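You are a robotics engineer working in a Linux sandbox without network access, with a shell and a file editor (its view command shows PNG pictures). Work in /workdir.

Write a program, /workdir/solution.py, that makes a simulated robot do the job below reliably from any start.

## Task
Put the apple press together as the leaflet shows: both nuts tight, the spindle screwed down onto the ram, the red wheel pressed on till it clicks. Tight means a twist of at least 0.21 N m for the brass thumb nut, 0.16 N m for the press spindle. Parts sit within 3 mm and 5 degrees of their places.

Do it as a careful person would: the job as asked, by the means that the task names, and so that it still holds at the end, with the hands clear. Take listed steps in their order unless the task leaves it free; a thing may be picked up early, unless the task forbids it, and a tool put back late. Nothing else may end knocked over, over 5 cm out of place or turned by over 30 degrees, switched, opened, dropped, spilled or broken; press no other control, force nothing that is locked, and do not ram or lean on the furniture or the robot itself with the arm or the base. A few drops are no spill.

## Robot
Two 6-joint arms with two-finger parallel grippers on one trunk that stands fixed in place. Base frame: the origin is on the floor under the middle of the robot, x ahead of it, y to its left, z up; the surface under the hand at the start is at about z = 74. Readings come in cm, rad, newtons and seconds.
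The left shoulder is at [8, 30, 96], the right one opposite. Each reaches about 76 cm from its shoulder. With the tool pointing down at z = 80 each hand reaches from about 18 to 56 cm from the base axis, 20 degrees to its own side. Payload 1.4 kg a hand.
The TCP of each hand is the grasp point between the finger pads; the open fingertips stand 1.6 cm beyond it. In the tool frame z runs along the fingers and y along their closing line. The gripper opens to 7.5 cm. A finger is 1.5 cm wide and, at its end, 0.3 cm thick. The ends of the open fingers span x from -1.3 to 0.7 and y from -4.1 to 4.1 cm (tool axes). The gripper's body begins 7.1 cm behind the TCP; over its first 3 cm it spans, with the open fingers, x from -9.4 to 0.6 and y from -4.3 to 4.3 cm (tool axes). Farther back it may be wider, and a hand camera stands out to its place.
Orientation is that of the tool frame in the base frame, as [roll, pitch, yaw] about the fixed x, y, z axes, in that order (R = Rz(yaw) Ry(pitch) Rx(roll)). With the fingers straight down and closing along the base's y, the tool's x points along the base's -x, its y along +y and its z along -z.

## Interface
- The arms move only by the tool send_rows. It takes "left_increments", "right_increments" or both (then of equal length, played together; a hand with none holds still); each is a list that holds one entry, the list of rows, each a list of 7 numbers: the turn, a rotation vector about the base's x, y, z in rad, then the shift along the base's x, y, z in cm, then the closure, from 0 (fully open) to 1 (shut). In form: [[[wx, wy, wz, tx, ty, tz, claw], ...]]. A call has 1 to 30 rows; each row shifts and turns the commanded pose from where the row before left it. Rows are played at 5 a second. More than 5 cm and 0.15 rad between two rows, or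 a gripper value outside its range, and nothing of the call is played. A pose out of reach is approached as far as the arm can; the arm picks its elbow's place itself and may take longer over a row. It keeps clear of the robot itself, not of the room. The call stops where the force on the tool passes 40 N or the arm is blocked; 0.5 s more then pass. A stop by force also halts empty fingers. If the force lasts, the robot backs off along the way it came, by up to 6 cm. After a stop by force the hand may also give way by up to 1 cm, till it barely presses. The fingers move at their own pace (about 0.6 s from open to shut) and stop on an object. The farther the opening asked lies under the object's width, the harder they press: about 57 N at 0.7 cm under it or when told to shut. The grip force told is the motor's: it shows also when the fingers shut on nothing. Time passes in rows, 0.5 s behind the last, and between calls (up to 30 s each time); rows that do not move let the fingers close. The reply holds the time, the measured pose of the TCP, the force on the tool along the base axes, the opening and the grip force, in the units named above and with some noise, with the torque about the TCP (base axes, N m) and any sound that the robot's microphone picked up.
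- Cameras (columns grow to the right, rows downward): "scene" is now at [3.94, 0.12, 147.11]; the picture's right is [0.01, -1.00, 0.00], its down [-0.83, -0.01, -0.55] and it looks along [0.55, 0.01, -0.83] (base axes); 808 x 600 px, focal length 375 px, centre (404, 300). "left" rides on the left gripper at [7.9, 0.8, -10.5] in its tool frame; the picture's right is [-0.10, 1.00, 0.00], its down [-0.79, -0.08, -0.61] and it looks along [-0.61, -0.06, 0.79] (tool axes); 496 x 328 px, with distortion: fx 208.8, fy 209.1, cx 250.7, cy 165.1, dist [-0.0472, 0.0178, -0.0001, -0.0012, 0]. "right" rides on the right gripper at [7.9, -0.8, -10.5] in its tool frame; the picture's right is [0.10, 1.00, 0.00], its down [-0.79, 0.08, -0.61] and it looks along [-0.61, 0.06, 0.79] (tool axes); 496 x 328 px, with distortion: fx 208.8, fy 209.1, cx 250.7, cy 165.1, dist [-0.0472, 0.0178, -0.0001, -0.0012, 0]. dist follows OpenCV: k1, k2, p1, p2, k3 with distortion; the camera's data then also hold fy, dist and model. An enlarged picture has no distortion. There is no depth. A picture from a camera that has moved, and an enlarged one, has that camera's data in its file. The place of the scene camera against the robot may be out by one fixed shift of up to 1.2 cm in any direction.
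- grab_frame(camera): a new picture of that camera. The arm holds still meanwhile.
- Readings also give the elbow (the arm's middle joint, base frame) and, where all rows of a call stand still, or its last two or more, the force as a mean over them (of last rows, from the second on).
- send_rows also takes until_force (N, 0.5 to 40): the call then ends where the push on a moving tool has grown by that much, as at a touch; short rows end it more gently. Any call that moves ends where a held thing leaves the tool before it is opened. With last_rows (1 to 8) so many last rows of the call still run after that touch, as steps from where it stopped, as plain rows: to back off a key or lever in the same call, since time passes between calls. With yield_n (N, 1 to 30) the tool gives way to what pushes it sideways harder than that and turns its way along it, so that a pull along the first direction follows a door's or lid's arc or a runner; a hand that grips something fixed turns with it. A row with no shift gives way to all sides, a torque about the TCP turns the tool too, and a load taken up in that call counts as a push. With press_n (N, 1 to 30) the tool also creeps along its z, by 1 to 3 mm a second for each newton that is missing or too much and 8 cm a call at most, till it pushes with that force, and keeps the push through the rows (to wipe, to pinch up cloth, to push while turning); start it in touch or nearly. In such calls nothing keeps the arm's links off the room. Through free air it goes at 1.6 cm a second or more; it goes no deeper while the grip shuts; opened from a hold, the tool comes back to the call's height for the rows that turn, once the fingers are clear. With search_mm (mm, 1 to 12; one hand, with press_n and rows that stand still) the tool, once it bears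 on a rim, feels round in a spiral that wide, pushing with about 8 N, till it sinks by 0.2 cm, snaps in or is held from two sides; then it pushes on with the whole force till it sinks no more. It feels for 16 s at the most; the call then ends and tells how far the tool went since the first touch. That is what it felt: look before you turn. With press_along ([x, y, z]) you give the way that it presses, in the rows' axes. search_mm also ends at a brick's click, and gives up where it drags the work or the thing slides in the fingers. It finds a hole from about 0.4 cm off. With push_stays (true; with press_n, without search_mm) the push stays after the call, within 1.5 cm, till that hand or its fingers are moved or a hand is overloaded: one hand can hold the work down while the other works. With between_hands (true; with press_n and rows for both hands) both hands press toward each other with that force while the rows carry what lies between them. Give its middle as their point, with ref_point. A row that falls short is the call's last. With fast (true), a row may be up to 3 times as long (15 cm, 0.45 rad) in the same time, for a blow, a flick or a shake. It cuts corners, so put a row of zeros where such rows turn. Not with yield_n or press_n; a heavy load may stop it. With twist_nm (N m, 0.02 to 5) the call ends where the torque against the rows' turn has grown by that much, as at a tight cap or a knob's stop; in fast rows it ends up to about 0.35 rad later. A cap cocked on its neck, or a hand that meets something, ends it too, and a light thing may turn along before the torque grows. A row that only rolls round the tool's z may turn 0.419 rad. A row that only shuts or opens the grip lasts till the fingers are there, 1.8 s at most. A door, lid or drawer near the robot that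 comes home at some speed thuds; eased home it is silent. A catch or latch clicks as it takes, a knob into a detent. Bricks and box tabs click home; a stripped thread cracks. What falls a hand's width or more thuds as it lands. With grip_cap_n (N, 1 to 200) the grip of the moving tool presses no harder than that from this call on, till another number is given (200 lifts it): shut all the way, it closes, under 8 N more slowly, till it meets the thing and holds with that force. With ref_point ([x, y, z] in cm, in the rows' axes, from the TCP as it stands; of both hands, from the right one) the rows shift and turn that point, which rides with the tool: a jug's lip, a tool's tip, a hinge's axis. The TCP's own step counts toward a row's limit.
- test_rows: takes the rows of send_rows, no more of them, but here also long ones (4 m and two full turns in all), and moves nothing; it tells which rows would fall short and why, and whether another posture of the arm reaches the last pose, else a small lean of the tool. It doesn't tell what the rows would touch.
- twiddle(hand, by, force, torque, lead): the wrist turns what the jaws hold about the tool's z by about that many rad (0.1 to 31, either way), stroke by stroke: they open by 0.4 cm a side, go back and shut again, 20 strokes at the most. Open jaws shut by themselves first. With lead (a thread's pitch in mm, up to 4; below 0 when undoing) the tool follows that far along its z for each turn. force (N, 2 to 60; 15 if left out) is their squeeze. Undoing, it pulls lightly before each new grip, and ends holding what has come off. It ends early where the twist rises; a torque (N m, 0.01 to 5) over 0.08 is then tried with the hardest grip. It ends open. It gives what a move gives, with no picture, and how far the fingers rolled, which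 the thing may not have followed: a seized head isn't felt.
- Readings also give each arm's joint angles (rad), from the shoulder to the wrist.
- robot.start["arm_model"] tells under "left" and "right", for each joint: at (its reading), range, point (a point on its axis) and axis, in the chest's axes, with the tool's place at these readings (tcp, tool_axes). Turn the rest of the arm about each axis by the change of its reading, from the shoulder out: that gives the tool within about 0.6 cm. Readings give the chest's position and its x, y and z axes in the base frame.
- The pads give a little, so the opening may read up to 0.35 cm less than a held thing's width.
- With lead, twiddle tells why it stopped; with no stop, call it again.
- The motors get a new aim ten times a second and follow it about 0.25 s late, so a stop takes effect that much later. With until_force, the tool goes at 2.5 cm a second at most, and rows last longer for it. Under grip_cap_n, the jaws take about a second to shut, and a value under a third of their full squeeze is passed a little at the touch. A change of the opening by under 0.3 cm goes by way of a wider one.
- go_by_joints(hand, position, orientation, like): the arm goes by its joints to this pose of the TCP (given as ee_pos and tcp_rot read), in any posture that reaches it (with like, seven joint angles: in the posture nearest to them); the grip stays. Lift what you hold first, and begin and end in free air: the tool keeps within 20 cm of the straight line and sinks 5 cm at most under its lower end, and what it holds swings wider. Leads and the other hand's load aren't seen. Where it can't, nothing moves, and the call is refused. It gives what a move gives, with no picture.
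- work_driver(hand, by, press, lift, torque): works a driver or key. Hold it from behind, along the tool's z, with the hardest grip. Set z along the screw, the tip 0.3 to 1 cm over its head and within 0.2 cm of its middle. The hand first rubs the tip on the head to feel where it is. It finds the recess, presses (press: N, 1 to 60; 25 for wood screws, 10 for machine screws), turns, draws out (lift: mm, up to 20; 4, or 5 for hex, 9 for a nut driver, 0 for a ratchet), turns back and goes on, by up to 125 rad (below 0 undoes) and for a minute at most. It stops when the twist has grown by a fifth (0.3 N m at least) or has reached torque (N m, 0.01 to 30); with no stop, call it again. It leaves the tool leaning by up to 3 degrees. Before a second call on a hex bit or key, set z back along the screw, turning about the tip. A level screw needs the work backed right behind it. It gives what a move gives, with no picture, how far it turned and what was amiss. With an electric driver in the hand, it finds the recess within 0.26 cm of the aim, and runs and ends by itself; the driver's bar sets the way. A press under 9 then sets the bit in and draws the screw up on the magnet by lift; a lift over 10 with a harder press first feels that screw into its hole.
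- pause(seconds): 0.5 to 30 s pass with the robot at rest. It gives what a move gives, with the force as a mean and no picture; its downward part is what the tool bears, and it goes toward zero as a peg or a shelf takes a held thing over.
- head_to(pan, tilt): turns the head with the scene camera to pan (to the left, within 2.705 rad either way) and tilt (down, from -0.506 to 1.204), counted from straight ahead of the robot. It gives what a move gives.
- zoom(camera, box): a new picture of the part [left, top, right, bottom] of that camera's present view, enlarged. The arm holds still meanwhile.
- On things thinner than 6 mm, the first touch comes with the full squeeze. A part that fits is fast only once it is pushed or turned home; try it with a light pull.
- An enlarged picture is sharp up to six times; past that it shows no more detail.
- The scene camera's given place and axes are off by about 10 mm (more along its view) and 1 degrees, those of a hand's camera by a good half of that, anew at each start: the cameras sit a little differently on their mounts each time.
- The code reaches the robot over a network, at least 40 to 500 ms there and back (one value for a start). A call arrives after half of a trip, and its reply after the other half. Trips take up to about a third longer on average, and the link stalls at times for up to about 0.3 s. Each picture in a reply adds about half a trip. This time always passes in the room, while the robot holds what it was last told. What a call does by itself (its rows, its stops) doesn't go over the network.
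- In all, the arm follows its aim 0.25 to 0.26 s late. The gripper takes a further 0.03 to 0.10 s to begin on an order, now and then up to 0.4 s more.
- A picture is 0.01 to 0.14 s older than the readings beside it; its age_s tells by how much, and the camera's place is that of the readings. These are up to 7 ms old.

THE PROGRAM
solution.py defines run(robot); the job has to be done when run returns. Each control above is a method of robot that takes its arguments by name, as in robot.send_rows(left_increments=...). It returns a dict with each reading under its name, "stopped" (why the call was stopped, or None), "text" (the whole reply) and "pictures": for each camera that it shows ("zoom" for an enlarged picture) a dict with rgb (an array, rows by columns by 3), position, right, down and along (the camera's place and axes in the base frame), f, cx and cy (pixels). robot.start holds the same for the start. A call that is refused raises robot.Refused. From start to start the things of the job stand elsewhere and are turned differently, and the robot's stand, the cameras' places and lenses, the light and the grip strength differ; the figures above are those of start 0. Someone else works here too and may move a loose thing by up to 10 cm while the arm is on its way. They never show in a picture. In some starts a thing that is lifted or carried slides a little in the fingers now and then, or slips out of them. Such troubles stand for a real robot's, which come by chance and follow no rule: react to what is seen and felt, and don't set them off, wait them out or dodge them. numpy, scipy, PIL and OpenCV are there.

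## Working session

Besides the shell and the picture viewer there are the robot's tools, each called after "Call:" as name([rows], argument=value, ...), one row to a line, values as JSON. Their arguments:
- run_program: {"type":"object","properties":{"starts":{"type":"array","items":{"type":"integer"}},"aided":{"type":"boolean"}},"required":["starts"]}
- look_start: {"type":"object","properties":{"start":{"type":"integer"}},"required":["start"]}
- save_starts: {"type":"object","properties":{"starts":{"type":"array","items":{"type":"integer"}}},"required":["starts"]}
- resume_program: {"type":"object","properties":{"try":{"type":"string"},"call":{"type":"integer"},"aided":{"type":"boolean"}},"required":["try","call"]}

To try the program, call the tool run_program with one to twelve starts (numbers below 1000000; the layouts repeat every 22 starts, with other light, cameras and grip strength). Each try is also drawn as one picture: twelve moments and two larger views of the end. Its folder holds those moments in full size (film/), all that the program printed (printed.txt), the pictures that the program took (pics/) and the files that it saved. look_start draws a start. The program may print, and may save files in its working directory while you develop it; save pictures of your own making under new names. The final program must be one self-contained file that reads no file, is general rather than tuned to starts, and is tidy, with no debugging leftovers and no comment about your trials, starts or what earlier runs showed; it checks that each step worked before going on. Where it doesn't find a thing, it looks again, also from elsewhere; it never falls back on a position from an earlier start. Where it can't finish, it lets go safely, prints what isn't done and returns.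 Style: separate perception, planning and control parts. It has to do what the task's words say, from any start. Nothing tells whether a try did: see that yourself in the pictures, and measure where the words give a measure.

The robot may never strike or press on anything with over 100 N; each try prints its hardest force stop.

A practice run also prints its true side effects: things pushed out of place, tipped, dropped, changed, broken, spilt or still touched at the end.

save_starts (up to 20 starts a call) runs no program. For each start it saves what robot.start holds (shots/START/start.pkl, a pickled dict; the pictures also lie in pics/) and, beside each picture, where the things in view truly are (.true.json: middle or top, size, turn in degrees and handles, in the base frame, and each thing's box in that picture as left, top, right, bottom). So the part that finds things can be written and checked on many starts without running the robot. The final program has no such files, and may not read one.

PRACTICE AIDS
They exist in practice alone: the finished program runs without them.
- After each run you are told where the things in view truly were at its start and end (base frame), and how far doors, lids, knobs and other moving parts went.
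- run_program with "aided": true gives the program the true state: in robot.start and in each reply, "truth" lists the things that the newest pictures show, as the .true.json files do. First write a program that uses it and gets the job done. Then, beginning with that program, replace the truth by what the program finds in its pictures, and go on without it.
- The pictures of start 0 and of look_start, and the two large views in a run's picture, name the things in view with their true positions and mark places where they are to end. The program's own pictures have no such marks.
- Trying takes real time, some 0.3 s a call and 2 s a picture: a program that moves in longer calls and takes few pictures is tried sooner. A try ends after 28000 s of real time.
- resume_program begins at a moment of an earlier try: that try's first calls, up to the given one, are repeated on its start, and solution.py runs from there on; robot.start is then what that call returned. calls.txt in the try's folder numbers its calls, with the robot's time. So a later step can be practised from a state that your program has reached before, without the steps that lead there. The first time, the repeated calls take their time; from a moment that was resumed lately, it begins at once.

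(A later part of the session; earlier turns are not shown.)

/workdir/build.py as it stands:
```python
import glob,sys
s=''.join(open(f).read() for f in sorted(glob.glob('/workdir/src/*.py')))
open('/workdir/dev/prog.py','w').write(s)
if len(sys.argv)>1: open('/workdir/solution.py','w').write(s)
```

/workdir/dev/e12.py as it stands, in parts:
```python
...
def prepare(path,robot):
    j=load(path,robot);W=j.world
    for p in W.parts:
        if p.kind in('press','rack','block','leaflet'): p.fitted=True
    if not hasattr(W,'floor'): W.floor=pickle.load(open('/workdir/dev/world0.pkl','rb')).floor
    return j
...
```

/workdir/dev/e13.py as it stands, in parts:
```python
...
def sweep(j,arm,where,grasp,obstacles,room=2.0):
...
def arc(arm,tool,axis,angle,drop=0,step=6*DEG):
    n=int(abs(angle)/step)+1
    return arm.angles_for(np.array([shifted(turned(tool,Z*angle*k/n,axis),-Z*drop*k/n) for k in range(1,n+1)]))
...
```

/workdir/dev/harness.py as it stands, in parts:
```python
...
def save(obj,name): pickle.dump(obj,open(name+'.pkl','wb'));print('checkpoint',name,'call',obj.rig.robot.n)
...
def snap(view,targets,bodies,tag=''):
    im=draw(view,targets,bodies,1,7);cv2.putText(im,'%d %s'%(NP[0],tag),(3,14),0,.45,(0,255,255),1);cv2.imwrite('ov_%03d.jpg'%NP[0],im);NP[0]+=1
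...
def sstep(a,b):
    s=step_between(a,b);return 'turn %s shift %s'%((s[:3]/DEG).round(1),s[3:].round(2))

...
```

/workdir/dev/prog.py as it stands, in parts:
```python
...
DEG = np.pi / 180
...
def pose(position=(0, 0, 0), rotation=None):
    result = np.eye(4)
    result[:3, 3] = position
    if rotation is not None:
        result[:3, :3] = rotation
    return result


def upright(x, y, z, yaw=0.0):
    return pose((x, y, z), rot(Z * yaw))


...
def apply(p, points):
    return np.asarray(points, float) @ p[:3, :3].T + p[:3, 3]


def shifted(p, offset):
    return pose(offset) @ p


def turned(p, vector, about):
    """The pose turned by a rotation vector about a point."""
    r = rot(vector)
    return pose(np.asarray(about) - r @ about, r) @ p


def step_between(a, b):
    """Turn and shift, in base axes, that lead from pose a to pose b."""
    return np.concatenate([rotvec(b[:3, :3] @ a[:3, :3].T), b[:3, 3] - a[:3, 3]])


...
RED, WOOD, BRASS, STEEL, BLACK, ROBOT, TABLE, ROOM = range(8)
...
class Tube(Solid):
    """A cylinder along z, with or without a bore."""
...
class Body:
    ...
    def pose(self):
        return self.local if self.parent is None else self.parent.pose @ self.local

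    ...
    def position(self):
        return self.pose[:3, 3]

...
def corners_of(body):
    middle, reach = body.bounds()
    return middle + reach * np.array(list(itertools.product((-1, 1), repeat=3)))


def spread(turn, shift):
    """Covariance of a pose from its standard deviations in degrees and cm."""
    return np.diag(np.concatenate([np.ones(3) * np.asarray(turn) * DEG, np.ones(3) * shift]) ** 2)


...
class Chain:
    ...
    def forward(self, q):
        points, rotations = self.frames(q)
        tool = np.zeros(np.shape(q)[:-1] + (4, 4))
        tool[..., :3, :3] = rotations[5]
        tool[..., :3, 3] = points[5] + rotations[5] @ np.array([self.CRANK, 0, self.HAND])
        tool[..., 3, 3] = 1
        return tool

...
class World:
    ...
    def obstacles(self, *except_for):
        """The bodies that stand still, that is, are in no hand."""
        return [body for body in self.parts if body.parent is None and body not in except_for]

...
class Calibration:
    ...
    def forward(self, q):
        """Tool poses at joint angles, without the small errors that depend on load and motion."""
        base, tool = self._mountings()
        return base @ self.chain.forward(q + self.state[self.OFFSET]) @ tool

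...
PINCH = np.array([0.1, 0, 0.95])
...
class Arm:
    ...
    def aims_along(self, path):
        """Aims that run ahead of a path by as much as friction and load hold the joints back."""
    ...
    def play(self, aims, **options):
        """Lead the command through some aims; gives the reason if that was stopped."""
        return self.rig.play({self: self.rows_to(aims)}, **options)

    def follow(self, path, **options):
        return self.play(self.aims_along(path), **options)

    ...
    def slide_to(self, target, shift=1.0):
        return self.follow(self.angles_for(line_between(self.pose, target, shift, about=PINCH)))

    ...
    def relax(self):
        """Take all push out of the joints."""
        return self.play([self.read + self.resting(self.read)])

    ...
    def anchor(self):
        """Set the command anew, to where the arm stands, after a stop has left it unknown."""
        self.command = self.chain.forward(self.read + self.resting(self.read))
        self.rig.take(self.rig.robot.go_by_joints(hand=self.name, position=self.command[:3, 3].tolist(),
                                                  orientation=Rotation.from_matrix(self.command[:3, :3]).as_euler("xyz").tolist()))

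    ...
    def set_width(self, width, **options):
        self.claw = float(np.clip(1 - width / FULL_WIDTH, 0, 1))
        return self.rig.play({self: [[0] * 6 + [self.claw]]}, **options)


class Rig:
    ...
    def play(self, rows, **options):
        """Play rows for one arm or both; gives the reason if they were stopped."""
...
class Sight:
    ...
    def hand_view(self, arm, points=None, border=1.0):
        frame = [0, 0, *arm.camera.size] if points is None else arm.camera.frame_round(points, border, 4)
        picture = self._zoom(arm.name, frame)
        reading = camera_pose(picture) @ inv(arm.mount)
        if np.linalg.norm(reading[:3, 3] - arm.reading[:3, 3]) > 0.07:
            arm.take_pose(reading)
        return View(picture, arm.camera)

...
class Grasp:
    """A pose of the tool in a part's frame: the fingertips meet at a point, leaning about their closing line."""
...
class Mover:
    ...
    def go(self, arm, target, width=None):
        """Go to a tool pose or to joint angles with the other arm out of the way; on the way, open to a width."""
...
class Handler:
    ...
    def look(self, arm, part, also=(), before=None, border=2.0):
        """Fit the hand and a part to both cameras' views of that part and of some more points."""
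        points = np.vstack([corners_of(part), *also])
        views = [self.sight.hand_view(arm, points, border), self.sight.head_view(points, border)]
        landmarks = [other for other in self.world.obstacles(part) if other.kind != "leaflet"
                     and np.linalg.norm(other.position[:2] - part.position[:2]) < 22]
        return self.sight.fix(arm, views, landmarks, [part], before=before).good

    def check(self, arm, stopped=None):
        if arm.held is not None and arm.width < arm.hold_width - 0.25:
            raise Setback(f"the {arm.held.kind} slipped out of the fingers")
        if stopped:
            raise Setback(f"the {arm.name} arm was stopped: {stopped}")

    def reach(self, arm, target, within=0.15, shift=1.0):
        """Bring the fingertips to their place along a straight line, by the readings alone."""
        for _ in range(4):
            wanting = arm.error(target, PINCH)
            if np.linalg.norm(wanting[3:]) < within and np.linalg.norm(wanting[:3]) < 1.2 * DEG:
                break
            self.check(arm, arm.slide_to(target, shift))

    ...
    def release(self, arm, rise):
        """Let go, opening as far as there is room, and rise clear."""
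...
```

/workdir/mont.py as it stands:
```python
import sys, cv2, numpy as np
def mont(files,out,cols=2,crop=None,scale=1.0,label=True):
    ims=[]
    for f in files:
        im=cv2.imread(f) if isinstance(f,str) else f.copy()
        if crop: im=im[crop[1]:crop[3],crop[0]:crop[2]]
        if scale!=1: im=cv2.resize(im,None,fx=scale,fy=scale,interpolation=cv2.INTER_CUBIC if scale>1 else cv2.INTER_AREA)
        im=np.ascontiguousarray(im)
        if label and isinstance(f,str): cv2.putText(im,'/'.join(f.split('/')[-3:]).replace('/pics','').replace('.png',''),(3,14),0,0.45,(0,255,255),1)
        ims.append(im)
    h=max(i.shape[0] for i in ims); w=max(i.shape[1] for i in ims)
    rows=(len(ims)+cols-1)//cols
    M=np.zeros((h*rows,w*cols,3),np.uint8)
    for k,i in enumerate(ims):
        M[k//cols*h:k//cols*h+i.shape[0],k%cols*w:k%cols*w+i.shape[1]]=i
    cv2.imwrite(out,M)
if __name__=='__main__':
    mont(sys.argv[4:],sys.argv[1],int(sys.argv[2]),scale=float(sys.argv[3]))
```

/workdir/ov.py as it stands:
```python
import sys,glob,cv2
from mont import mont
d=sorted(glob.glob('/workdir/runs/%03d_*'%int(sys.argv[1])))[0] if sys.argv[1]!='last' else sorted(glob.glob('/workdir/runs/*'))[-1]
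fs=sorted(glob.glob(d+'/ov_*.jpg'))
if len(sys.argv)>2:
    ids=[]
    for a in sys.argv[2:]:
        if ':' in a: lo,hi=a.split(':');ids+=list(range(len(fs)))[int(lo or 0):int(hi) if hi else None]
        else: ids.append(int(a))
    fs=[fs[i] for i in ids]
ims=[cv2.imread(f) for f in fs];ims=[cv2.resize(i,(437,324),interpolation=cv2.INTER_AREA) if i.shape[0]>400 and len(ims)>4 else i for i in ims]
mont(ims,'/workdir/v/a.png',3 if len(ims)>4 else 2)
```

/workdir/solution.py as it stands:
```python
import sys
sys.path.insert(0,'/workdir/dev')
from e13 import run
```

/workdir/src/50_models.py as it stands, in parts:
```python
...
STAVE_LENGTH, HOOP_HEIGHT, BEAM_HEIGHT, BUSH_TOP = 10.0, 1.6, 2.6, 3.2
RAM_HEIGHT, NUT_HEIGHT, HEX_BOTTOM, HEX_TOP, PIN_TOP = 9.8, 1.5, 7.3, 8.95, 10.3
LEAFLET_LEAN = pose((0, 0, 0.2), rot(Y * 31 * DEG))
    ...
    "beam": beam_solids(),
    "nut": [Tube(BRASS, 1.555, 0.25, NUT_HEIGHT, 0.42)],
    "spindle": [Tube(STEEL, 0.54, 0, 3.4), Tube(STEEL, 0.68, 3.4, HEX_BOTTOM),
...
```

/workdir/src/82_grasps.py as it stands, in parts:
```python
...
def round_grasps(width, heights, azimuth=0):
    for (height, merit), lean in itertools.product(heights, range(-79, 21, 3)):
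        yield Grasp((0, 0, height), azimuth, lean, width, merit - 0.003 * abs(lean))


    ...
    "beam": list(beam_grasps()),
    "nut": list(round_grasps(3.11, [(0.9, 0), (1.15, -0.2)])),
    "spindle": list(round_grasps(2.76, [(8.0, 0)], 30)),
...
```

View /workdir/v/a.png

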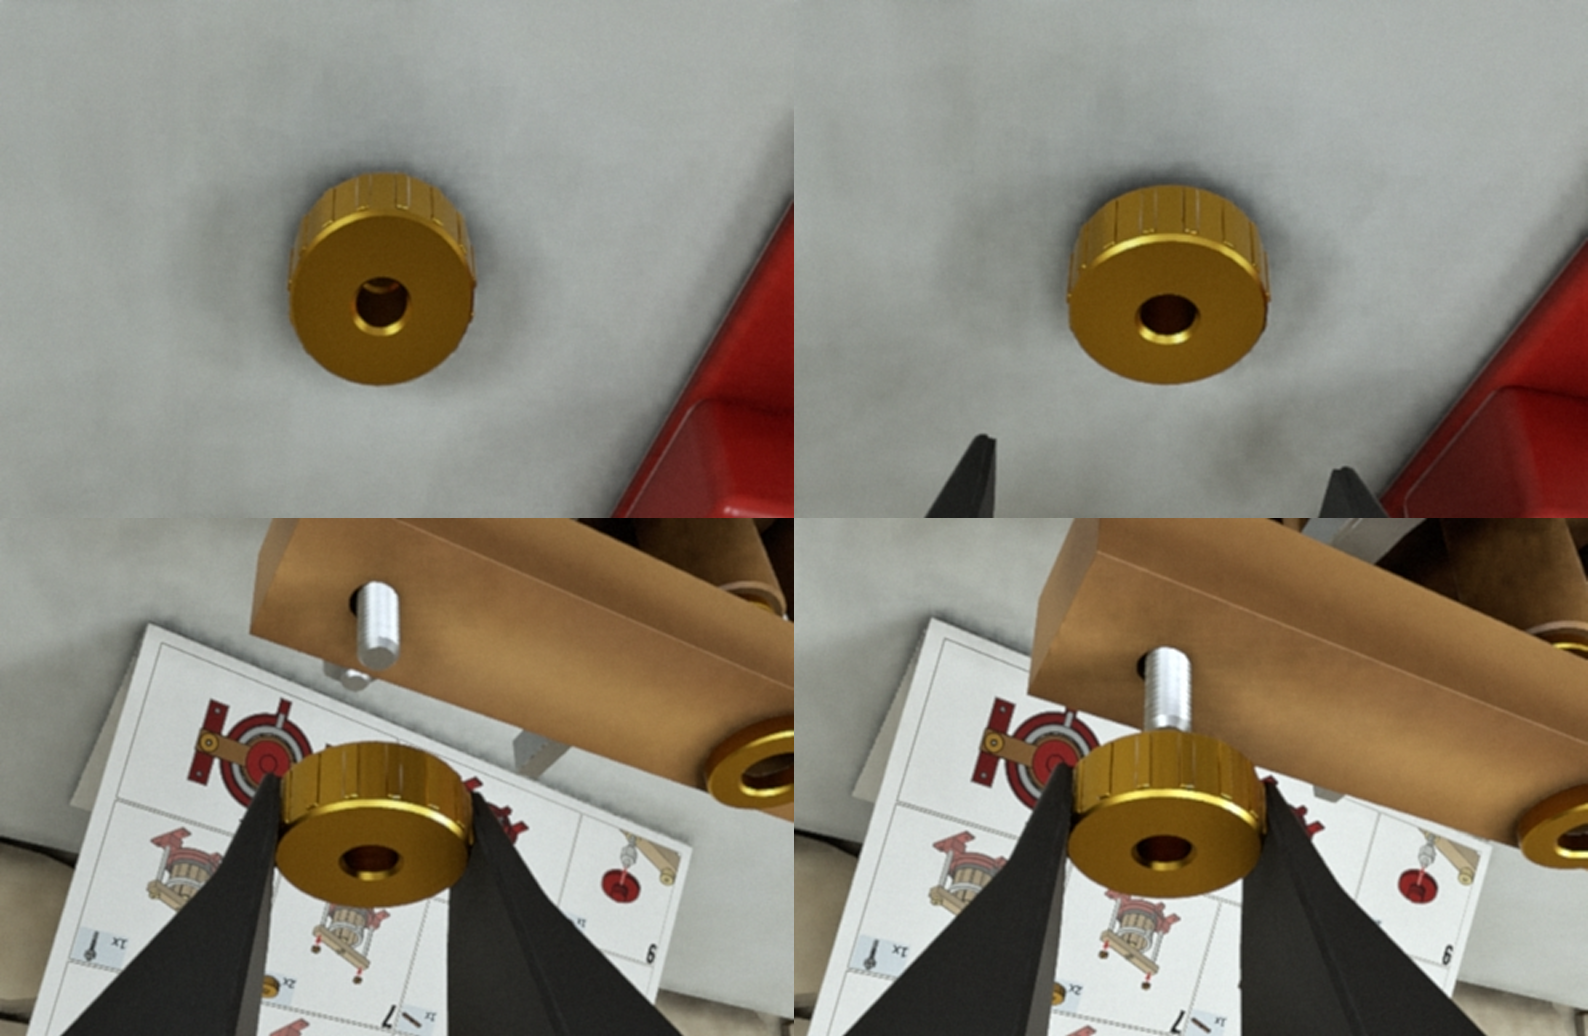

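```bash
cd /workdir; cat > dev/e14.py <<'E'
from e13 import *
def tr(j,name='nut'):
    return [(x['centre'],x['size'],x['yaw'],x['tilt'],x['foot_top_z']) for x in j.rig.robot.last.get('truth',[]) if name in x['name'] and x['centre'][2]>85]
def run(robot):
    j=prepare('/workdir/runs/034_start0/dip.pkl',robot);W=j.world;P=j.planner;H=j.handler;m=j.m;arm=m.arm;nut=m.part
    seat=m.station
    H.check(arm,arm.slide_to(shifted(m.put.where,0.6*Z)@inv(nut.local),0.5));print('straight',sstep(m.put.where,nut.pose))
    H.release(arm,3);nut.local=shifted(m.put.where,1.0*Z);nut.cov=spread((3,3,0),(.1,.1,.4));H.look(arm,nut);print('released',sstep(m.put.where,nut.pose),tr(j))
    views=[]
    for lean,yaw in ((-45,108),(-60,108),(-72,108),(-60,160)):
        g=Grasp((0,0,1.0),0,lean,3.11)
        j.mover.go(arm,shifted(seat.where@upright(0,0,1,yaw*DEG)@g.tool,3*Z),5.5)
        j.sight.fix(arm,[j.sight.hand_view(arm)],[W.one('press'),W.one('beam')])
        v=j.sight.hand_view(arm,corners_of(nut),0.5);snap(v,[],[]);print(tr(j));views.append((v,arm.camera.pose))
    pickle.dump(views,open('views.pkl','wb'));save(j,'looked')
E
sed -i 's/from e13 import run/from e14 import run/' solution.py
```

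```text
(no output)
```

Call:
resume_program(try="034_start0", call=601, aided=true)

```text
start 0: the program ran to its end; ended at 1099 s after 18 calls; force stops 0; side effects: none; picture: runs/035_start0/film.png
truly, at the start (base frame, cm): oak stave middle [34.3, 33.3, 79.6], turned -90.0 degrees; oak stave middle [34.3, 29.1, 79.6], turned -90.0 degrees; oak stave middle [34.3, 24.9, 79.6], turned -90.0 degrees; oak stave middle [34.3, 20.7, 79.6], turned -90.0 degrees; oak stave middle [39.5, 33.3, 79.6], turned -90.0 degrees; oak stave middle [39.5, 29.1, 79.6], turned -90.0 degrees; oak stave middle [39.5, 24.9, 79.6], turned -90.0 degrees; oak stave middle [39.5, 20.7, 79.6], turned -90.0 degrees; oak stave middle [44.7, 33.3, 79.6], turned -90.0 degrees; oak stave middle [44.7, 29.1, 79.6], turned -90.0 degrees; oak stave middle [44.7, 24.9, 79.6], turned -90.0 degrees; oak stave middle [44.7, 20.7, 79.6], turned -90.0 degrees; black hoop middle [58.7, 24.9, 74.8], turned 89.0 degrees; flanged hoop middle [63.2, -29.2, 74.8], turned 173.0 degrees; pressing ram middle [40.4, -19.7, 78.9], turned 99.0 degrees; cross beam middle [30.8, -25.8, 75.6], turned -90.0 degrees
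truly, at the end (base frame, cm): oak stave middle [47.2, 2.8, 83.0], turned -120.0 degrees; oak stave middle [52.0, 5.6, 83.0], turned 180.0 degrees; oak stave middle [49.2, -4.8, 83.0], turned 150.0 degrees; oak stave middle [56.8, -2.8, 83.0], turned -120.0 degrees; oak stave middle [57.6, 0.0, 83.0], turned -90.0 degrees; oak stave middle [54.8, 4.9, 83.0], turned -30.0 degrees; oak stave middle [56.9, 2.8, 83.0], turned -60.0 degrees; oak stave middle [47.2, -2.8, 83.0], turned 120.0 degrees; oak stave middle [54.8, -4.8, 83.0], turned -150.0 degrees; oak stave middle [46.4, 0.0, 83.0], turned -90.0 degrees; oak stave middle [43.5, 12.2, 75.2], turned 175.0 degrees; black hoop middle [52.2, 0.0, 80.8], turned 0.0 degrees; flanged hoop middle [52.1, 0.1, 87.4], turned 180.0 degrees; pressing ram middle [52.2, 0.1, 84.9], turned 111.0 degrees; cross beam middle [52.1, -0.1, 93.1], turned -90.0 degrees; brass thumb nut middle [52.0, -10.8, 95.7], turned 104.0 degrees
```

```bash
cd /workdir; cat runs/035_start0/log.txt | cut -c1-300; python3 ov.py 35 3 5 7 9; python3 -c "
import cv2;i=cv2.imread('/workdir/v/a.png');cv2.imwrite('/workdir/v/a.png',cv2.resize(i,None,fx=1.5,fy=1.5,interpolation=cv2.INTER_CUBIC))"
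```

```text
straight turn [ 0.1 -0.2  0.1] shift [ 0.01 -0.02  1.02]
 fix 0 r ok press 0.89/139 nut 1.00/216 | hand turn [-0.1  0.  -0.1] shift [-0.    0.07  0.05] | turn [ 0.2  2.8 -0. ] shift [-0.06 -0.01  0.  ] 0.4s
released turn [ 0.2  2.8 -0. ] shift [-0.06 -0.01  1.  ] []
 fix 2 r ok press 0.96/26 | hand turn [ 0.1 -0.  -0. ] shift [ 0.02 -0.01  0.  ] | 0.1s
[([52.0, -10.8, 95.7], [3.1, 3.1, 1.7], 104.0, 0, [94.8, 96.5])]
 fix 4 r ok press 0.90/19 | hand turn [0.1 0.  0. ] shift [ 0.    0.02 -0.02] | 0.1s
[([52.0, -10.8, 95.7], [3.1, 3.1, 1.7], 104.0, 0, [94.8, 96.5])]
 fix 6 r ok press 0.74/14 | hand turn [0.1 0.  0. ] shift [ 0.02 -0.   -0.01] | 0.1s
[([52.0, -10.8, 95.7], [3.1, 3.1, 1.7], 104.0, 0, [94.8, 96.5])]
 fix 8 r ok press 0.83/10 | hand turn [ 0.1  0.  -0. ] shift [-0.04  0.02  0.09] | 0.1s
[([52.0, -10.8, 95.7], [3.1, 3.1, 1.7], 104.0, 0, [94.8, 96.5])]
checkpoint looked call 619
```

View /workdir/v/a.png

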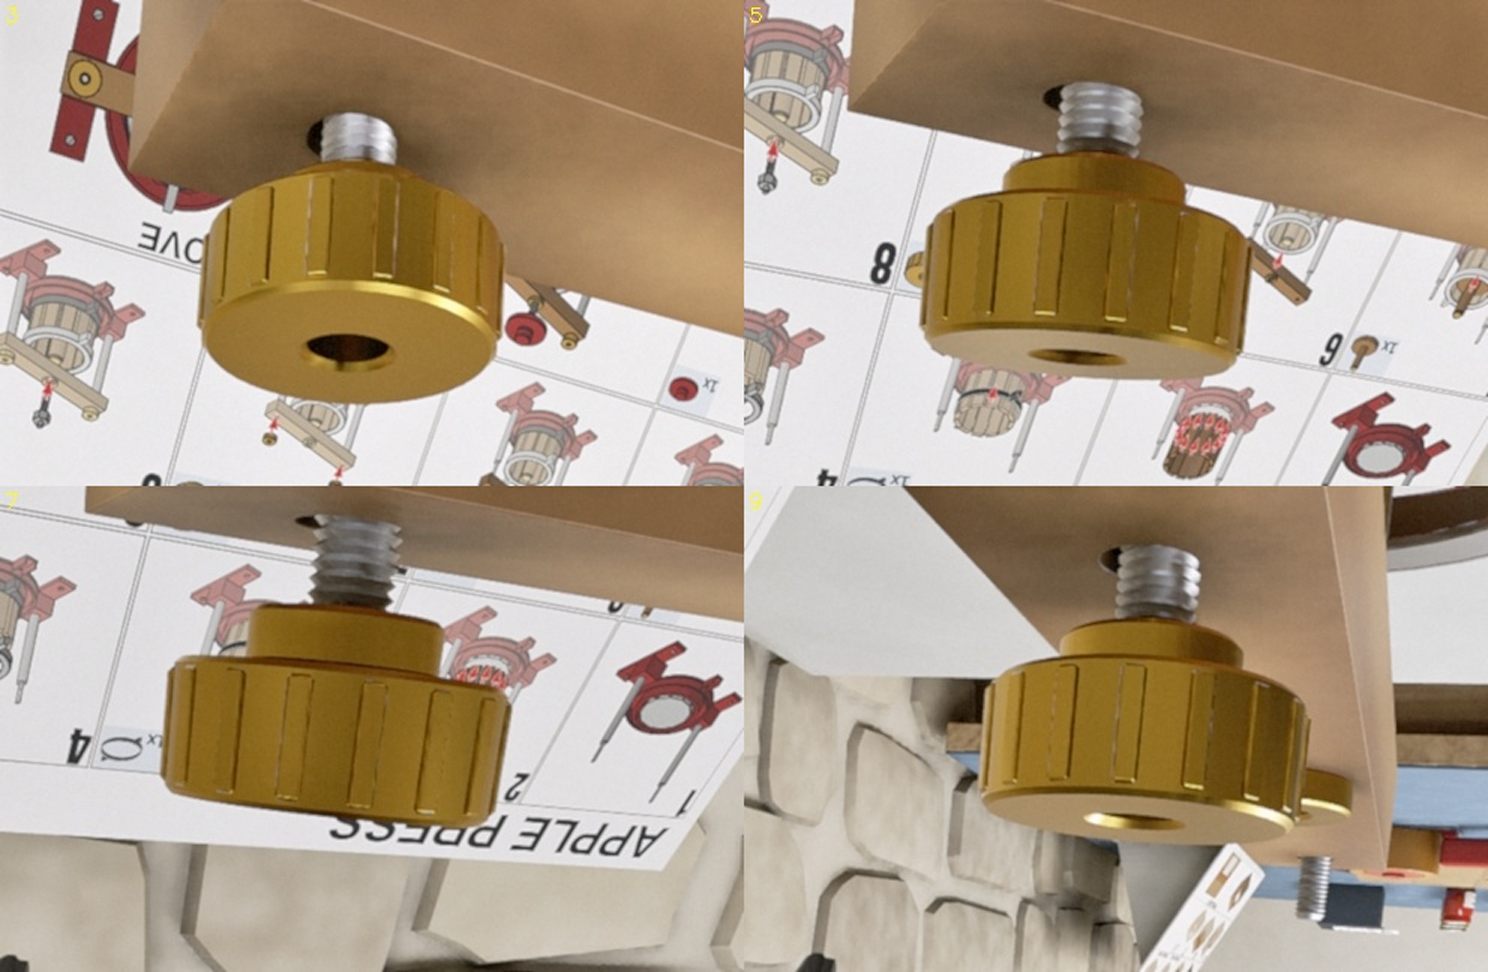

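```bash
cd /workdir; python3 - <<'E'
import re
p='src/50_models.py';s=open(p).read()
s=s.replace('RAM_HEIGHT, NUT_HEIGHT, HEX_BOTTOM, HEX_TOP, PIN_TOP = 9.8, 1.5,','RAM_HEIGHT, NUT_HEIGHT, HEX_BOTTOM, HEX_TOP, PIN_TOP = 9.8, 1.7,')
s=s.replace('"nut": [Tube(BRASS, 1.555, 0.25, NUT_HEIGHT, 0.42)],','"nut": [Tube(BRASS, 1.53, 0.54, NUT_HEIGHT - 0.04, 0.44), Tube(BRASS, 0.88, 0.02, 0.54)],')
open(p,'w').write(s)
p='src/82_grasps.py';s=open(p).read()
s=s.replace('list(round_grasps(3.11, [(0.9, 0), (1.15, -0.2)]))','list(round_grasps(3.08, [(1.1, 0), (1.35, -0.3)]))')
open(p,'w').write(s)
E
python3 build.py; cat > dev/e15.py <<'E'
from e14 import *
def rd(arm): return 'Tz %.2f F %s lead %s w %.2f g %.0f'%(arm.torque[2],arm.force,(arm.lead/DEG).round(1),arm.width,arm.squeeze)
def run(robot):
    j=prepare('/workdir/runs/035_start0/looked.pkl',robot);W=j.world;P=j.planner;H=j.handler;m=j.m;arm=m.arm;nut=m.part
    seat=m.station;g=Grasp((0,0,1.1),0,-55,3.08)
    a,b=sweep(j,arm,seat.where,g,W.obstacles(nut));print('sweep',a/DEG,b/DEG)
    a-=8*DEG;b+=8*DEG
    nut.local=shifted(seat.where,0.7*Z)@upright(0,0,0,a)
    j.mover.go(arm,shifted(nut.pose@g.tool,2.5*Z),5.2);arm.anchor()
    for k in range(16):
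        H.reach(arm,nut.pose@g.tool,0.2,0.7)
        nut.cov=spread((.3,.3,0),(.05,.05,.15));H.look(arm,nut);print('K',k,'nut',sstep(seat.where@upright(0,0,0,a),nut.pose),tr(j))
        nut.local=shifted(seat.where,(nut.position[2]-seat.where[2,3])*Z)@upright(0,0,0,a)
        H.reach(arm,nut.pose@g.tool,0.15,0.7)
        arm.set_width(0,grip_cap_n=15);print('  shut',rd(arm))
        t0=arm.pose;path=arc(arm,arm.pose,nut.position,b-a,0.1)
        aims=arm.aims_along(path);n=len(aims)
        for part in (aims[:n//2],aims[n//2:]):
            st=arm.play(part);print('  turned %.1f'%(step_between(t0,arm.pose)[2]/DEG),'pinch',(apply(arm.pose,PINCH)-nut.position).round(2),rd(arm),st,[l for l in j.rig.text.split('\n') if 'sound' in l or 'heard' in l])
        arm.relax();arm.set_width(5.2)
        H.check(arm,arm.follow(arc(arm,turned(nut.pose@g.tool,Z*(b-a),nut.position),nut.position,a-b,0,9*DEG)))
        save(j,'k%d'%k)
E
sed -i 's/from e14 import run/from e15 import run/' solution.py
```

```text
(no output)
```

Call:
resume_program(try="035_start0", call=619, aided=true)

```text
start 0: the program ran to its end; ended at 1457 s after 183 calls; force stops 0; side effects: none; picture: runs/036_start0/film.png
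truly, at the start (base frame, cm): oak stave middle [34.3, 33.3, 79.6], turned -90.0 degrees; oak stave middle [34.3, 29.1, 79.6], turned -90.0 degrees; oak stave middle [34.3, 24.9, 79.6], turned -90.0 degrees; oak stave middle [34.3, 20.7, 79.6], turned -90.0 degrees; oak stave middle [39.5, 33.3, 79.6], turned -90.0 degrees; oak stave middle [39.5, 29.1, 79.6], turned -90.0 degrees; oak stave middle [39.5, 24.9, 79.6], turned -90.0 degrees; oak stave middle [39.5, 20.7, 79.6], turned -90.0 degrees; oak stave middle [44.7, 33.3, 79.6], turned -90.0 degrees; oak stave middle [44.7, 29.1, 79.6], turned -90.0 degrees; oak stave middle [44.7, 24.9, 79.6], turned -90.0 degrees; oak stave middle [44.7, 20.7, 79.6], turned -90.0 degrees; black hoop middle [58.7, 24.9, 74.8], turned 89.0 degrees; flanged hoop middle [63.2, -29.2, 74.8], turned 173.0 degrees; pressing ram middle [40.4, -19.7, 78.9], turned 99.0 degrees; cross beam middle [30.8, -25.8, 75.6], turned -90.0 degrees
truly, at the end (base frame, cm): oak stave middle [47.2, 2.8, 83.0], turned -120.0 degrees; oak stave middle [52.0, 5.6, 83.0], turned 180.0 degrees; oak stave middle [49.2, -4.8, 83.0], turned 150.0 degrees; oak stave middle [52.0, -5.6, 83.0], turned -180.0 degrees; oak stave middle [56.8, -2.8, 83.0], turned -120.0 degrees; oak stave middle [57.6, 0.0, 83.0], turned -90.0 degrees; oak stave middle [54.8, 4.9, 83.0], turned -30.0 degrees; oak stave middle [56.9, 2.8, 83.0], turned -60.0 degrees; oak stave middle [47.2, -2.8, 83.0], turned 120.0 degrees; oak stave middle [54.8, -4.8, 83.0], turned -150.0 degrees; oak stave middle [46.4, 0.0, 83.0], turned -90.0 degrees; oak stave middle [43.5, 12.2, 75.2], turned 175.0 degrees; black hoop middle [52.2, 0.0, 80.8], turned 0.0 degrees; flanged hoop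 middle [52.1, 0.1, 87.4], turned 180.0 degrees; pressing ram middle [52.2, 0.1, 84.9], turned 111.0 degrees; cross beam middle [52.0, -0.1, 93.1], turned -90.0 degrees
```

```bash
cd /workdir; cat runs/036_start0/log.txt | cut -c1-220
```

```text
sweep -172.0 -320.0
 fix 0 r ok press 0.90/144 nut 1.00/135 | hand turn [-0.   0.1 -0.1] shift [ 0.01  0.07 -0.01] | turn [ 0.  -0.1 -0. ] shift [ 0.02 -0.02  0.06] 0.4s
K 0 nut turn [ 0.  -0.1 -0. ] shift [ 0.02 -0.02  0.76] [([52.0, -10.8, 95.7], [3.1, 3.1, 1.7], 104.0, 0, [94.8, 96.5])]
  shut Tz -0.01 F [-4.7 -0.7  0.4] lead [-0.   0.5  0.2 -0.8  0.6  0.3] w 2.94 g 10
  turned -65.1 pinch [-0.01 -0.    1.1 ] Tz 0.12 F [6.1 1.8 0.3] lead [ 0.3 -0.7  0.2  0.4 -0.8  0.7] w 2.94 g 9 None []
  turned -131.3 pinch [-0.15  0.1   1.04] Tz 0.12 F [-6.9 -8.3 -0.8] lead [ 0.1  1.2 -0.8  0.8 -0.5  1. ] w 2.85 g 12 None []
checkpoint k0 call 632
 fix 2 r ok press 0.91/144 nut 1.00/138 | hand turn [ 0.   0.1 -0. ] shift [-0.01  0.06  0.04] | turn [ 0.1 -0.1 -0. ] shift [-0.   -0.03 -0.03] 0.3s
K 1 nut turn [ 0.1 -0.1 -0. ] shift [-0.   -0.03  0.73] [([52.0, -10.8, 95.7], [3.1, 3.1, 1.7], -19.0, 0, [94.8, 96.5])]
  shut Tz 0.03 F [ 4.8 -0.9  2.6] lead [-0.1  0.3  0.2 -0.2  0.6  0. ] w 2.88 g 12
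  turned -65.4 pinch [0.02 0.05 0.98] Tz 0.14 F [ 5.9  1.4 -2.4] lead [ 0.2 -0.9  0.6 -0.1 -0.6  0.5] w 2.88 g 11 None []
  turned -131.5 pinch [-0.04  0.06  0.88] Tz 0.13 F [-6.6 -8.4 -0.1] lead [ 0.3  1.3 -1.1  1.4 -0.5  0.9] w 2.85 g 11 None []
checkpoint k1 call 641
 fix 4 r ok press 0.89/142 nut 1.00/138 | hand turn [ 0.   0.  -0.1] shift [-0.    0.05  0.06] | turn [ 0.1 -0.1 -0. ] shift [-0.   -0.03 -0.05] 0.3s
K 2 nut turn [ 0.1 -0.1 -0. ] shift [-0.   -0.03  0.68] [([52.0, -10.8, 95.6], [3.1, 3.1, 1.7], -153.0, 0, [94.8, 96.5])]
  shut Tz -0.04 F [-3.2 -0.4 -0.1] lead [ 0.1  0.2  0.3 -0.3  0.3  0.2] w 2.91 g 16
  turned -65.3 pinch [0.02 0.03 1.03] Tz 0.17 F [5.6 1.4 0.3] lead [ 0.3 -0.9  0.5  0.  -0.6  0.6] w 2.88 g 15 None []
  turned -131.3 pinch [-0.05  0.06  0.99] Tz 0.10 F [-3.3 -5.7  0.4] lead [ 0.2  1.4 -1.3  1.5 -0.3  1.1] w 2.88 g 15 None []
checkpoint k2 call 650
 fix 6 r ok press 0.91/146 nut 1.00/136 | hand turn [ 0.   0.  -0.1] shift [0.01 0.05 0.05] | turn [ 0.  -0.1 -0. ] shift [ 0.01 -0.03 -0.05] 0.3s
K 3 nut turn [ 0.  -0.1 -0. ] shift [ 0.01 -0.03  0.63] [([52.0, -10.8, 95.6], [3.1, 3.1, 1.7], 74.0, 0, [94.7, 96.4])]
  shut Tz 0.06 F [ 0.4 -0.1  0.1] lead [ 0.1 -0.6  0.2 -0.8  0.3 -0.1] w 2.91 g 15
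  turned -65.3 pinch [-0.02 -0.01  1.59] Tz 0.14 F [3.5 0.2 0.1] lead [ 0.3 -0.7  0.3 -0.  -0.6  0.6] w 2.85 g 12 None []
  turned -131.7 pinch [-0.09  0.07  1.53] Tz 0.14 F [-6.7 -8.3 -0.7] lead [ 0.1  1.  -0.6  0.6 -0.2  0.4] w 2.85 g 11 None []
checkpoint k3 call 661
 fix 8 r ok press 0.89/145 nut 1.00/148 | hand turn [ 0.   0.1 -0.1] shift [-0.02  0.06  0.04] | turn [ 0.1 -0.1 -0. ] shift [-0.   -0.04 -0.04] 0.3s
K 4 nut turn [ 0.1 -0.1 -0. ] shift [-0.   -0.04  0.59] [([52.0, -10.8, 95.5], [3.1, 3.1, 1.7], -64.0, 0, [94.7, 96.4])]
  shut Tz 0.02 F [-1.4 -1.   0.2] lead [-0.1  0.5 -0.1  0.2  0.5 -0.2] w 2.88 g 16
  turned -65.3 pinch [-0.05 -0.    1.14] Tz 0.11 F [7.6 2.7 0.4] lead [ 0.3 -0.8  0.4  0.1 -0.8  0.5] w 2.88 g 15 None []
  turned -131.5 pinch [-0.07  0.08  1.08] Tz 0.13 F [-5.1 -7.6  0.5] lead [ 0.2  1.4 -1.3  1.4 -0.3  0.9] w 2.85 g 14 None []
checkpoint k4 call 670
 fix 10 r ok press 0.91/148 nut 0.99/134 | hand turn [ 0.   0.1 -0. ] shift [-0.05  0.07  0.02] | turn [ 0.  -0.1 -0. ] shift [ 0.01 -0.03 -0.05] 0.3s
K 5 nut turn [ 0.  -0.1 -0. ] shift [ 0.01 -0.03  0.54] [([52.0, -10.8, 95.5], [3.1, 3.1, 1.7], 163.0, 0, [94.6, 96.3])]
  shut Tz -0.02 F [3.6 0.1 0.3] lead [-0.1 -0.7 -0.1  0.4  0.4  0.1] w 2.91 g 16
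  turned -65.4 pinch [0.02 0.02 1.19] Tz 0.11 F [ 0.9 -0.6 -0.7] lead [ 0.3 -0.7  0.1  0.4 -0.6  0.7] w 2.88 g 16 None []
  turned -131.8 pinch [-0.05  0.03  1.14] Tz 0.11 F [-6.3 -8.5 -0.6] lead [ 0.2  1.1 -0.7  0.6 -0.2  0.4] w 2.88 g 16 None []
checkpoint k5 call 680
 fix 12 r ok press 0.90/147 nut 0.97/136 | hand turn [-0.   0.1  0. ] shift [0.01 0.03 0.01] | turn [ 0.  -0.1 -0. ] shift [ 0.02 -0.03 -0.06] 0.3s
K 6 nut turn [ 0.  -0.1 -0. ] shift [ 0.02 -0.03  0.48] [([52.0, -10.8, 95.4], [3.1, 3.1, 1.7], 29.0, 0, [94.6, 96.3])]
  shut Tz 0.02 F [ 4.6 -0.3  3.2] lead [ 0.   0.4  0.3 -0.3  0.6 -0.2] w 2.91 g 16
  turned -65.4 pinch [-0.01  0.02  1.03] Tz 0.14 F [6.6 1.9 0.5] lead [ 0.2 -0.9  0.2  0.4 -0.5  0.7] w 2.91 g 15 None []
  turned -131.7 pinch [-0.11  0.11  0.96] Tz 0.10 F [-7.1 -9.4  0.7] lead [ 0.2  0.9 -0.5  0.5 -0.2  0.5] w 2.91 g 15 None []
checkpoint k6 call 696
 fix 14 r ok press 0.88/148 nut 1.00/138 | hand turn [ 0.  0. -0.] shift [0.01 0.05 0.03] | turn [ 0.  -0.1 -0. ] shift [ 0.02 -0.03 -0.05] 0.3s
K 7 nut turn [ 0.  -0.1 -0. ] shift [ 0.02 -0.03  0.43] [([52.0, -10.8, 95.4], [3.1, 3.1, 1.7], -105.0, 0, [94.5, 96.2])]
  shut Tz -0.05 F [ 4.5 -0.2  1.6] lead [ 0.2  0.8 -0.5  0.6  0.3 -0. ] w 2.94 g 16
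  turned -65.6 pinch [0.   0.06 1.06] Tz 0.16 F [ 0.3 -1.8 -0.1] lead [ 0.1 -0.8  0.2  0.3 -0.3  0.4] w 2.94 g 16 None []
  turned -131.4 pinch [-0.04  0.04  0.99] Tz 0.14 F [-6.2 -9.5 -0.5] lead [ 0.2  1.3 -1.4  1.6 -0.2  1. ] w 2.94 g 16 None []
checkpoint k7 call 705
 fix 16 r ok press 0.89/159 nut 0.99/138 | hand turn [ 0.1  0.1 -0.1] shift [-0.03  0.09  0.05] | turn [ 0.  -0.1 -0. ] shift [ 0.02 -0.03 -0.04] 0.3s
K 8 nut turn [ 0.  -0.1 -0. ] shift [ 0.02 -0.03  0.39] [([52.0, -10.8, 95.3], [3.1, 3.1, 1.7], 123.0, 0, [94.5, 96.2])]
  shut Tz -0.02 F [ 3.3 -0.9  2. ] lead [-0.1  0.7 -0.4  0.4  0.4 -0.4] w 2.98 g 16
  turned -65.5 pinch [-0.    0.02  1.09] Tz 0.14 F [ 0.3  0.8 -0.7] lead [ 0.2 -0.8  0.4  0.  -0.4  0.4] w 2.98 g 17 None []
  turned -131.8 pinch [-0.07  0.02  1.05] Tz 0.04 F [-4.2 -4.7  0. ] lead [ 0.1  1.1 -0.7  0.6 -0.1  0.3] w 2.98 g 17 None []
checkpoint k8 call 714
 fix 18 r ok press 0.88/154 nut 1.00/138 | hand turn [ 0.   0.1 -0. ] shift [-0.04  0.05  0.01] | turn [ 0.  -0.1 -0. ] shift [ 0.02 -0.02 -0.05] 0.3s
K 9 nut turn [ 0.  -0.1 -0. ] shift [ 0.02 -0.02  0.34] [([52.0, -10.8, 95.3], [3.1, 3.1, 1.7], -10.0, 0, [94.4, 96.1])]
  shut Tz 0.00 F [1.9 0.1 2.6] lead [ 0.1  0.5 -0.1  0.5 -0.4  0.1] w 3.01 g 13
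  turned -65.5 pinch [-0.05 -0.01  0.62] Tz 0.14 F [3.  0.7 0.7] lead [ 0.3 -0.8  0.5 -0.2 -0.5  0.7] w 3.01 g 13 None []
  turned -131.6 pinch [-0.13  0.1   0.57] Tz 0.16 F [-6.1 -7.3 -2.3] lead [ 0.1  1.2 -0.9  0.8 -0.   0.8] w 3.01 g 13 None []
checkpoint k9 call 726
 fix 20 r ok press 0.86/155 nut 0.96/130 | hand turn [0.  0.1 0.2] shift [0.14 0.07 0.02] | turn [-0.1  0.   0. ] shift [ 0.05 -0.02 -0.06] 0.3s
K 10 nut turn [-0.1  0.   0. ] shift [ 0.05 -0.02  0.29] [([52.0, -10.8, 95.2], [3.1, 3.1, 1.7], -143.0, 0, [94.4, 96.1])]
  shut Tz -0.01 F [ 5.1 -0.3  0. ] lead [ 0.1 -0.7 -0.4  0.7 -0.5 -0.1] w 3.04 g 12
  turned -65.3 pinch [-0.03 -0.04  1.23] Tz 0.11 F [6.2 2.1 0. ] lead [ 0.3 -1.   0.3  0.6 -0.8  0.9] w 3.01 g 12 None []
  turned -131.7 pinch [-0.09  0.06  1.18] Tz 0.15 F [-4.7 -7.4 -0.6] lead [ 0.1  1.2 -1.   1.4 -0.2  0.8] w 3.01 g 11 None []
checkpoint k10 call 738
 fix 22 r ok press 0.88/158 nut 0.96/133 | hand turn [0.  0.1 0.2] shift [0.13 0.08 0.01] | turn [-0. -0.  0.] shift [ 0.08 -0.02 -0.07] 0.3s
K 11 nut turn [-0. -0.  0.] shift [ 0.08 -0.02  0.22] [([52.0, -10.8, 95.2], [3.1, 3.1, 1.7], 84.0, 0, [94.3, 96.0])]
  shut Tz -0.07 F [-1.2 -0.3  0.4] lead [ 0.1  0.3 -0.2  0.5  0.4 -0.2] w 3.07 g 14
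  turned -65.5 pinch [-0.04 -0.02  0.79] Tz 0.11 F [ 4.3  0.7 -0.3] lead [ 0.1 -0.9  0.1  1.  -0.4  0.7] w 3.07 g 14 None []
  turned -131.4 pinch [-0.14  0.1   0.76] Tz 0.07 F [ 0.6 -2.4  0.6] lead [ 0.1  1.5 -1.6  2.1 -0.2  1.2] w 3.07 g 14 None []
checkpoint k11 call 751
 fix 24 r ok press 0.91/164 nut 0.94/125 | hand turn [0.1 0.1 0.3] shift [ 0.09  0.09 -0.02] | turn [-0.1  0.   0. ] shift [ 0.07 -0.02 -0.04] 0.3s
K 12 nut turn [-0.1  0.   0. ] shift [ 0.07 -0.02  0.18] [([52.0, -10.8, 95.1], [3.1, 3.1, 1.7], -47.0, 0, [94.3, 96.0])]
  shut Tz -0.05 F [-7.5  0.5 -0.1] lead [ 0.   0.6 -0.2  0.4 -0.4 -0.3] w 3.07 g 16
  turned -65.5 pinch [-0.08 -0.03  1.11] Tz 0.13 F [6.4 2.2 1.2] lead [ 0.2 -0.9  0.4  0.2 -0.7  0.8] w 3.07 g 16 None []
  turned -131.5 pinch [-0.1   0.06  1.05] Tz 0.09 F [-6.  -7.1 -0.2] lead [ 0.   1.3 -1.3  1.6 -0.   1.2] w 3.07 g 16 None []
checkpoint k12 call 765
 fix 26 r ok press 0.89/163 nut 0.95/126 | hand turn [0.  0.1 0.2] shift [0.11 0.03 0.01] | turn [-0.1  0.   0. ] shift [ 0.05 -0.02 -0.04] 0.3s
K 13 nut turn [-0.1  0.   0. ] shift [ 0.05 -0.02  0.14] [([52.0, -10.8, 95.1], [3.1, 3.1, 1.7], -178.0, 0, [94.2, 95.9])]
  shut Tz -0.01 F [ 4.  -0.2  0.6] lead [ 0.2 -0.5 -0.3  1.4 -0.2 -0.1] w 3.07 g 10
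  turned -65.7 pinch [-0.08 -0.05  0.89] Tz 0.11 F [4.3 1.1 0.3] lead [ 0.3 -0.9  0.1  0.6 -0.6  0.4] w 3.07 g 10 None []
  turned -131.8 pinch [-0.19  0.15  0.91] Tz 0.00 F [2.4 1.8 1.2] lead [ 0.   0.9 -0.4  0.4 -0.2  0.4] w 3.07 g 10 None []
checkpoint k13 call 781
 fix 28 r ok press 0.91/167 nut 0.96/128 | hand turn [0.  0.1 0.2] shift [ 0.07  0.06 -0.01] | turn [-0. -0. -0.] shift [ 0.06 -0.03 -0.05] 0.3s
K 14 nut turn [-0. -0. -0.] shift [ 0.06 -0.03  0.1 ] [([52.0, -10.8, 95.1], [3.1, 3.1, 1.7], 50.0, 0, [94.2, 95.9])]
  shut Tz -0.01 F [ 6.3 -0.2  0.3] lead [ 0.1 -0.8 -0.5  0.3  0.1 -0.2] w 3.04 g 15
  turned -65.6 pinch [-0.04  0.01  1.13] Tz 0.15 F [ 8.9  3.2 -0.1] lead [ 0.2 -0.8  0.2  0.4 -0.5  0.6] w 3.04 g 15 None []
  turned -131.5 pinch [-0.08  0.04  1.07] Tz 0.07 F [-5.2 -6.1  0. ] lead [ 0.1  1.3 -1.2  1.5 -0.3  1.1] w 3.04 g 14 None []
checkpoint k14 call 793
 fix 30 r ok press 0.89/167 nut 0.99/134 | hand turn [0.  0.1 0.1] shift [0.08 0.06 0.  ] | turn [-0.1  0.   0. ] shift [ 0.07 -0.04 -0.05] 0.3s
K 15 nut turn [-0.1  0.   0. ] shift [ 0.07 -0.04  0.05] [([52.0, -10.8, 95.0], [3.1, 3.1, 1.7], -80.0, 0, [94.2, 95.9])]
  shut Tz 0.05 F [-5.5  0.  -0.2] lead [ 0.1  0.6 -0.2  0.1  0.4 -0.2] w 3.01 g 10
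  turned -65.7 pinch [-0.08 -0.05  1.01] Tz 0.08 F [5.4 1.4 1.1] lead [ 0.2 -0.9  0.3  0.3 -0.5  0.5] w 3.01 g 10 None []
  turned -131.7 pinch [-0.16  0.09  0.96] Tz 0.12 F [-6.  -7.2 -0.3] lead [ 0.   1.  -0.8  0.9 -0.2  0.5] w 3.01 g 9 None []
checkpoint k15 call 802
```

```bash
cd /workdir; cat > dev/e16.py <<'E'
from e15 import *
def run(robot):
    j=prepare('/workdir/runs/036_start0/k15.pkl',robot);W=j.world;P=j.planner;H=j.handler;m=j.m;arm=m.arm;nut=m.part
    seat=m.station;g=Grasp((0,0,1.1),0,-55,3.08)
    a,b=-180*DEG,-312*DEG
    for k,cap in enumerate((15,15,22,35,200)):
        nut.local=seat.where@upright(0,0,0,a)
        H.reach(arm,nut.pose@g.tool,0.2,0.7)
        nut.cov=spread((.3,.3,0),(.05,.05,.15));H.look(arm,nut);print('K',k,cap,'nut',sstep(seat.where@upright(0,0,0,a),nut.pose),tr(j))
        nut.local=seat.where@upright(0,0,0,a)
        arm.set_width(0,grip_cap_n=cap);print('  shut',rd(arm))
        t0=arm.pose;path=arc(arm,arm.pose,nut.position,(b-a) if k<2 else -40*DEG,0.0,3*DEG)
        aims=arm.aims_along(path);n=len(aims);s=3 if k<2 else 1
        for i in range(0,n,s):
            st=arm.play(aims[i:i+s]);print('  cmd %.1f turned %.1f'%(step_between(t0,arm.calibration.forward(path[min(i+s,n)-1]))[2]/DEG,step_between(t0,arm.pose)[2]/DEG),(apply(arm.pose,PINCH)-nut.position).round(2),rd(arm),st,[t[2] for t in tr(j)],[l for l in j.rig.text.split('\n') if 'sound' in l or 'hear' in l or 'crack' in l])
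        end=step_between(t0,arm.pose)[2]
        arm.relax();arm.set_width(5.2)
        H.check(arm,arm.follow(arc(arm,turned(nut.pose@g.tool,Z*end,nut.position),nut.position,-end,0,9*DEG)))
        save(j,'k%d'%k)
    H.look(arm,nut);print(tr(j))
E
sed -i 's/from e15 import run/from e16 import run/' solution.py
```

```text
(no output)
```

Call:
resume_program(try="036_start0", call=802, aided=true)

```text
start 0: the program ran to its end; ended at 1601 s after 109 calls; force stops 0; side effects: none; picture: runs/037_start0/film.png
truly, at the start (base frame, cm): oak stave middle [34.3, 33.3, 79.6], turned -90.0 degrees; oak stave middle [34.3, 29.1, 79.6], turned -90.0 degrees; oak stave middle [34.3, 24.9, 79.6], turned -90.0 degrees; oak stave middle [34.3, 20.7, 79.6], turned -90.0 degrees; oak stave middle [39.5, 33.3, 79.6], turned -90.0 degrees; oak stave middle [39.5, 29.1, 79.6], turned -90.0 degrees; oak stave middle [39.5, 24.9, 79.6], turned -90.0 degrees; oak stave middle [39.5, 20.7, 79.6], turned -90.0 degrees; oak stave middle [44.7, 33.3, 79.6], turned -90.0 degrees; oak stave middle [44.7, 29.1, 79.6], turned -90.0 degrees; oak stave middle [44.7, 24.9, 79.6], turned -90.0 degrees; oak stave middle [44.7, 20.7, 79.6], turned -90.0 degrees; black hoop middle [58.7, 24.9, 74.8], turned 89.0 degrees; flanged hoop middle [63.2, -29.2, 74.8], turned 173.0 degrees; pressing ram middle [40.4, -19.7, 78.9], turned 99.0 degrees; cross beam middle [30.8, -25.8, 75.6], turned -90.0 degrees
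truly, at the end (base frame, cm): oak stave middle [47.2, 2.8, 83.0], turned -120.0 degrees; oak stave middle [52.0, 5.6, 83.0], turned 180.0 degrees; oak stave middle [49.2, -4.8, 83.0], turned 150.0 degrees; oak stave middle [52.0, -5.6, 83.0], turned -180.0 degrees; oak stave middle [56.8, -2.8, 83.0], turned -120.0 degrees; oak stave middle [57.6, 0.0, 83.0], turned -90.0 degrees; oak stave middle [54.8, 4.9, 83.0], turned -30.0 degrees; oak stave middle [56.9, 2.8, 83.0], turned -60.0 degrees; oak stave middle [47.2, -2.8, 83.0], turned 120.0 degrees; oak stave middle [54.8, -4.8, 83.0], turned -150.0 degrees; oak stave middle [46.4, 0.0, 83.0], turned -90.0 degrees; oak stave middle [43.5, 12.2, 75.2], turned 175.0 degrees; black hoop middle [52.2, 0.0, 80.8], turned 0.0 degrees; flanged hoop middle [52.1, 0.1, 87.4], turned 180.0 degrees; pressing ram middle [52.2, 0.1, 84.9], turned 111.0 degrees; cross beam middle [52.0, -0.1, 93.1], turned -90.0 degrees
```

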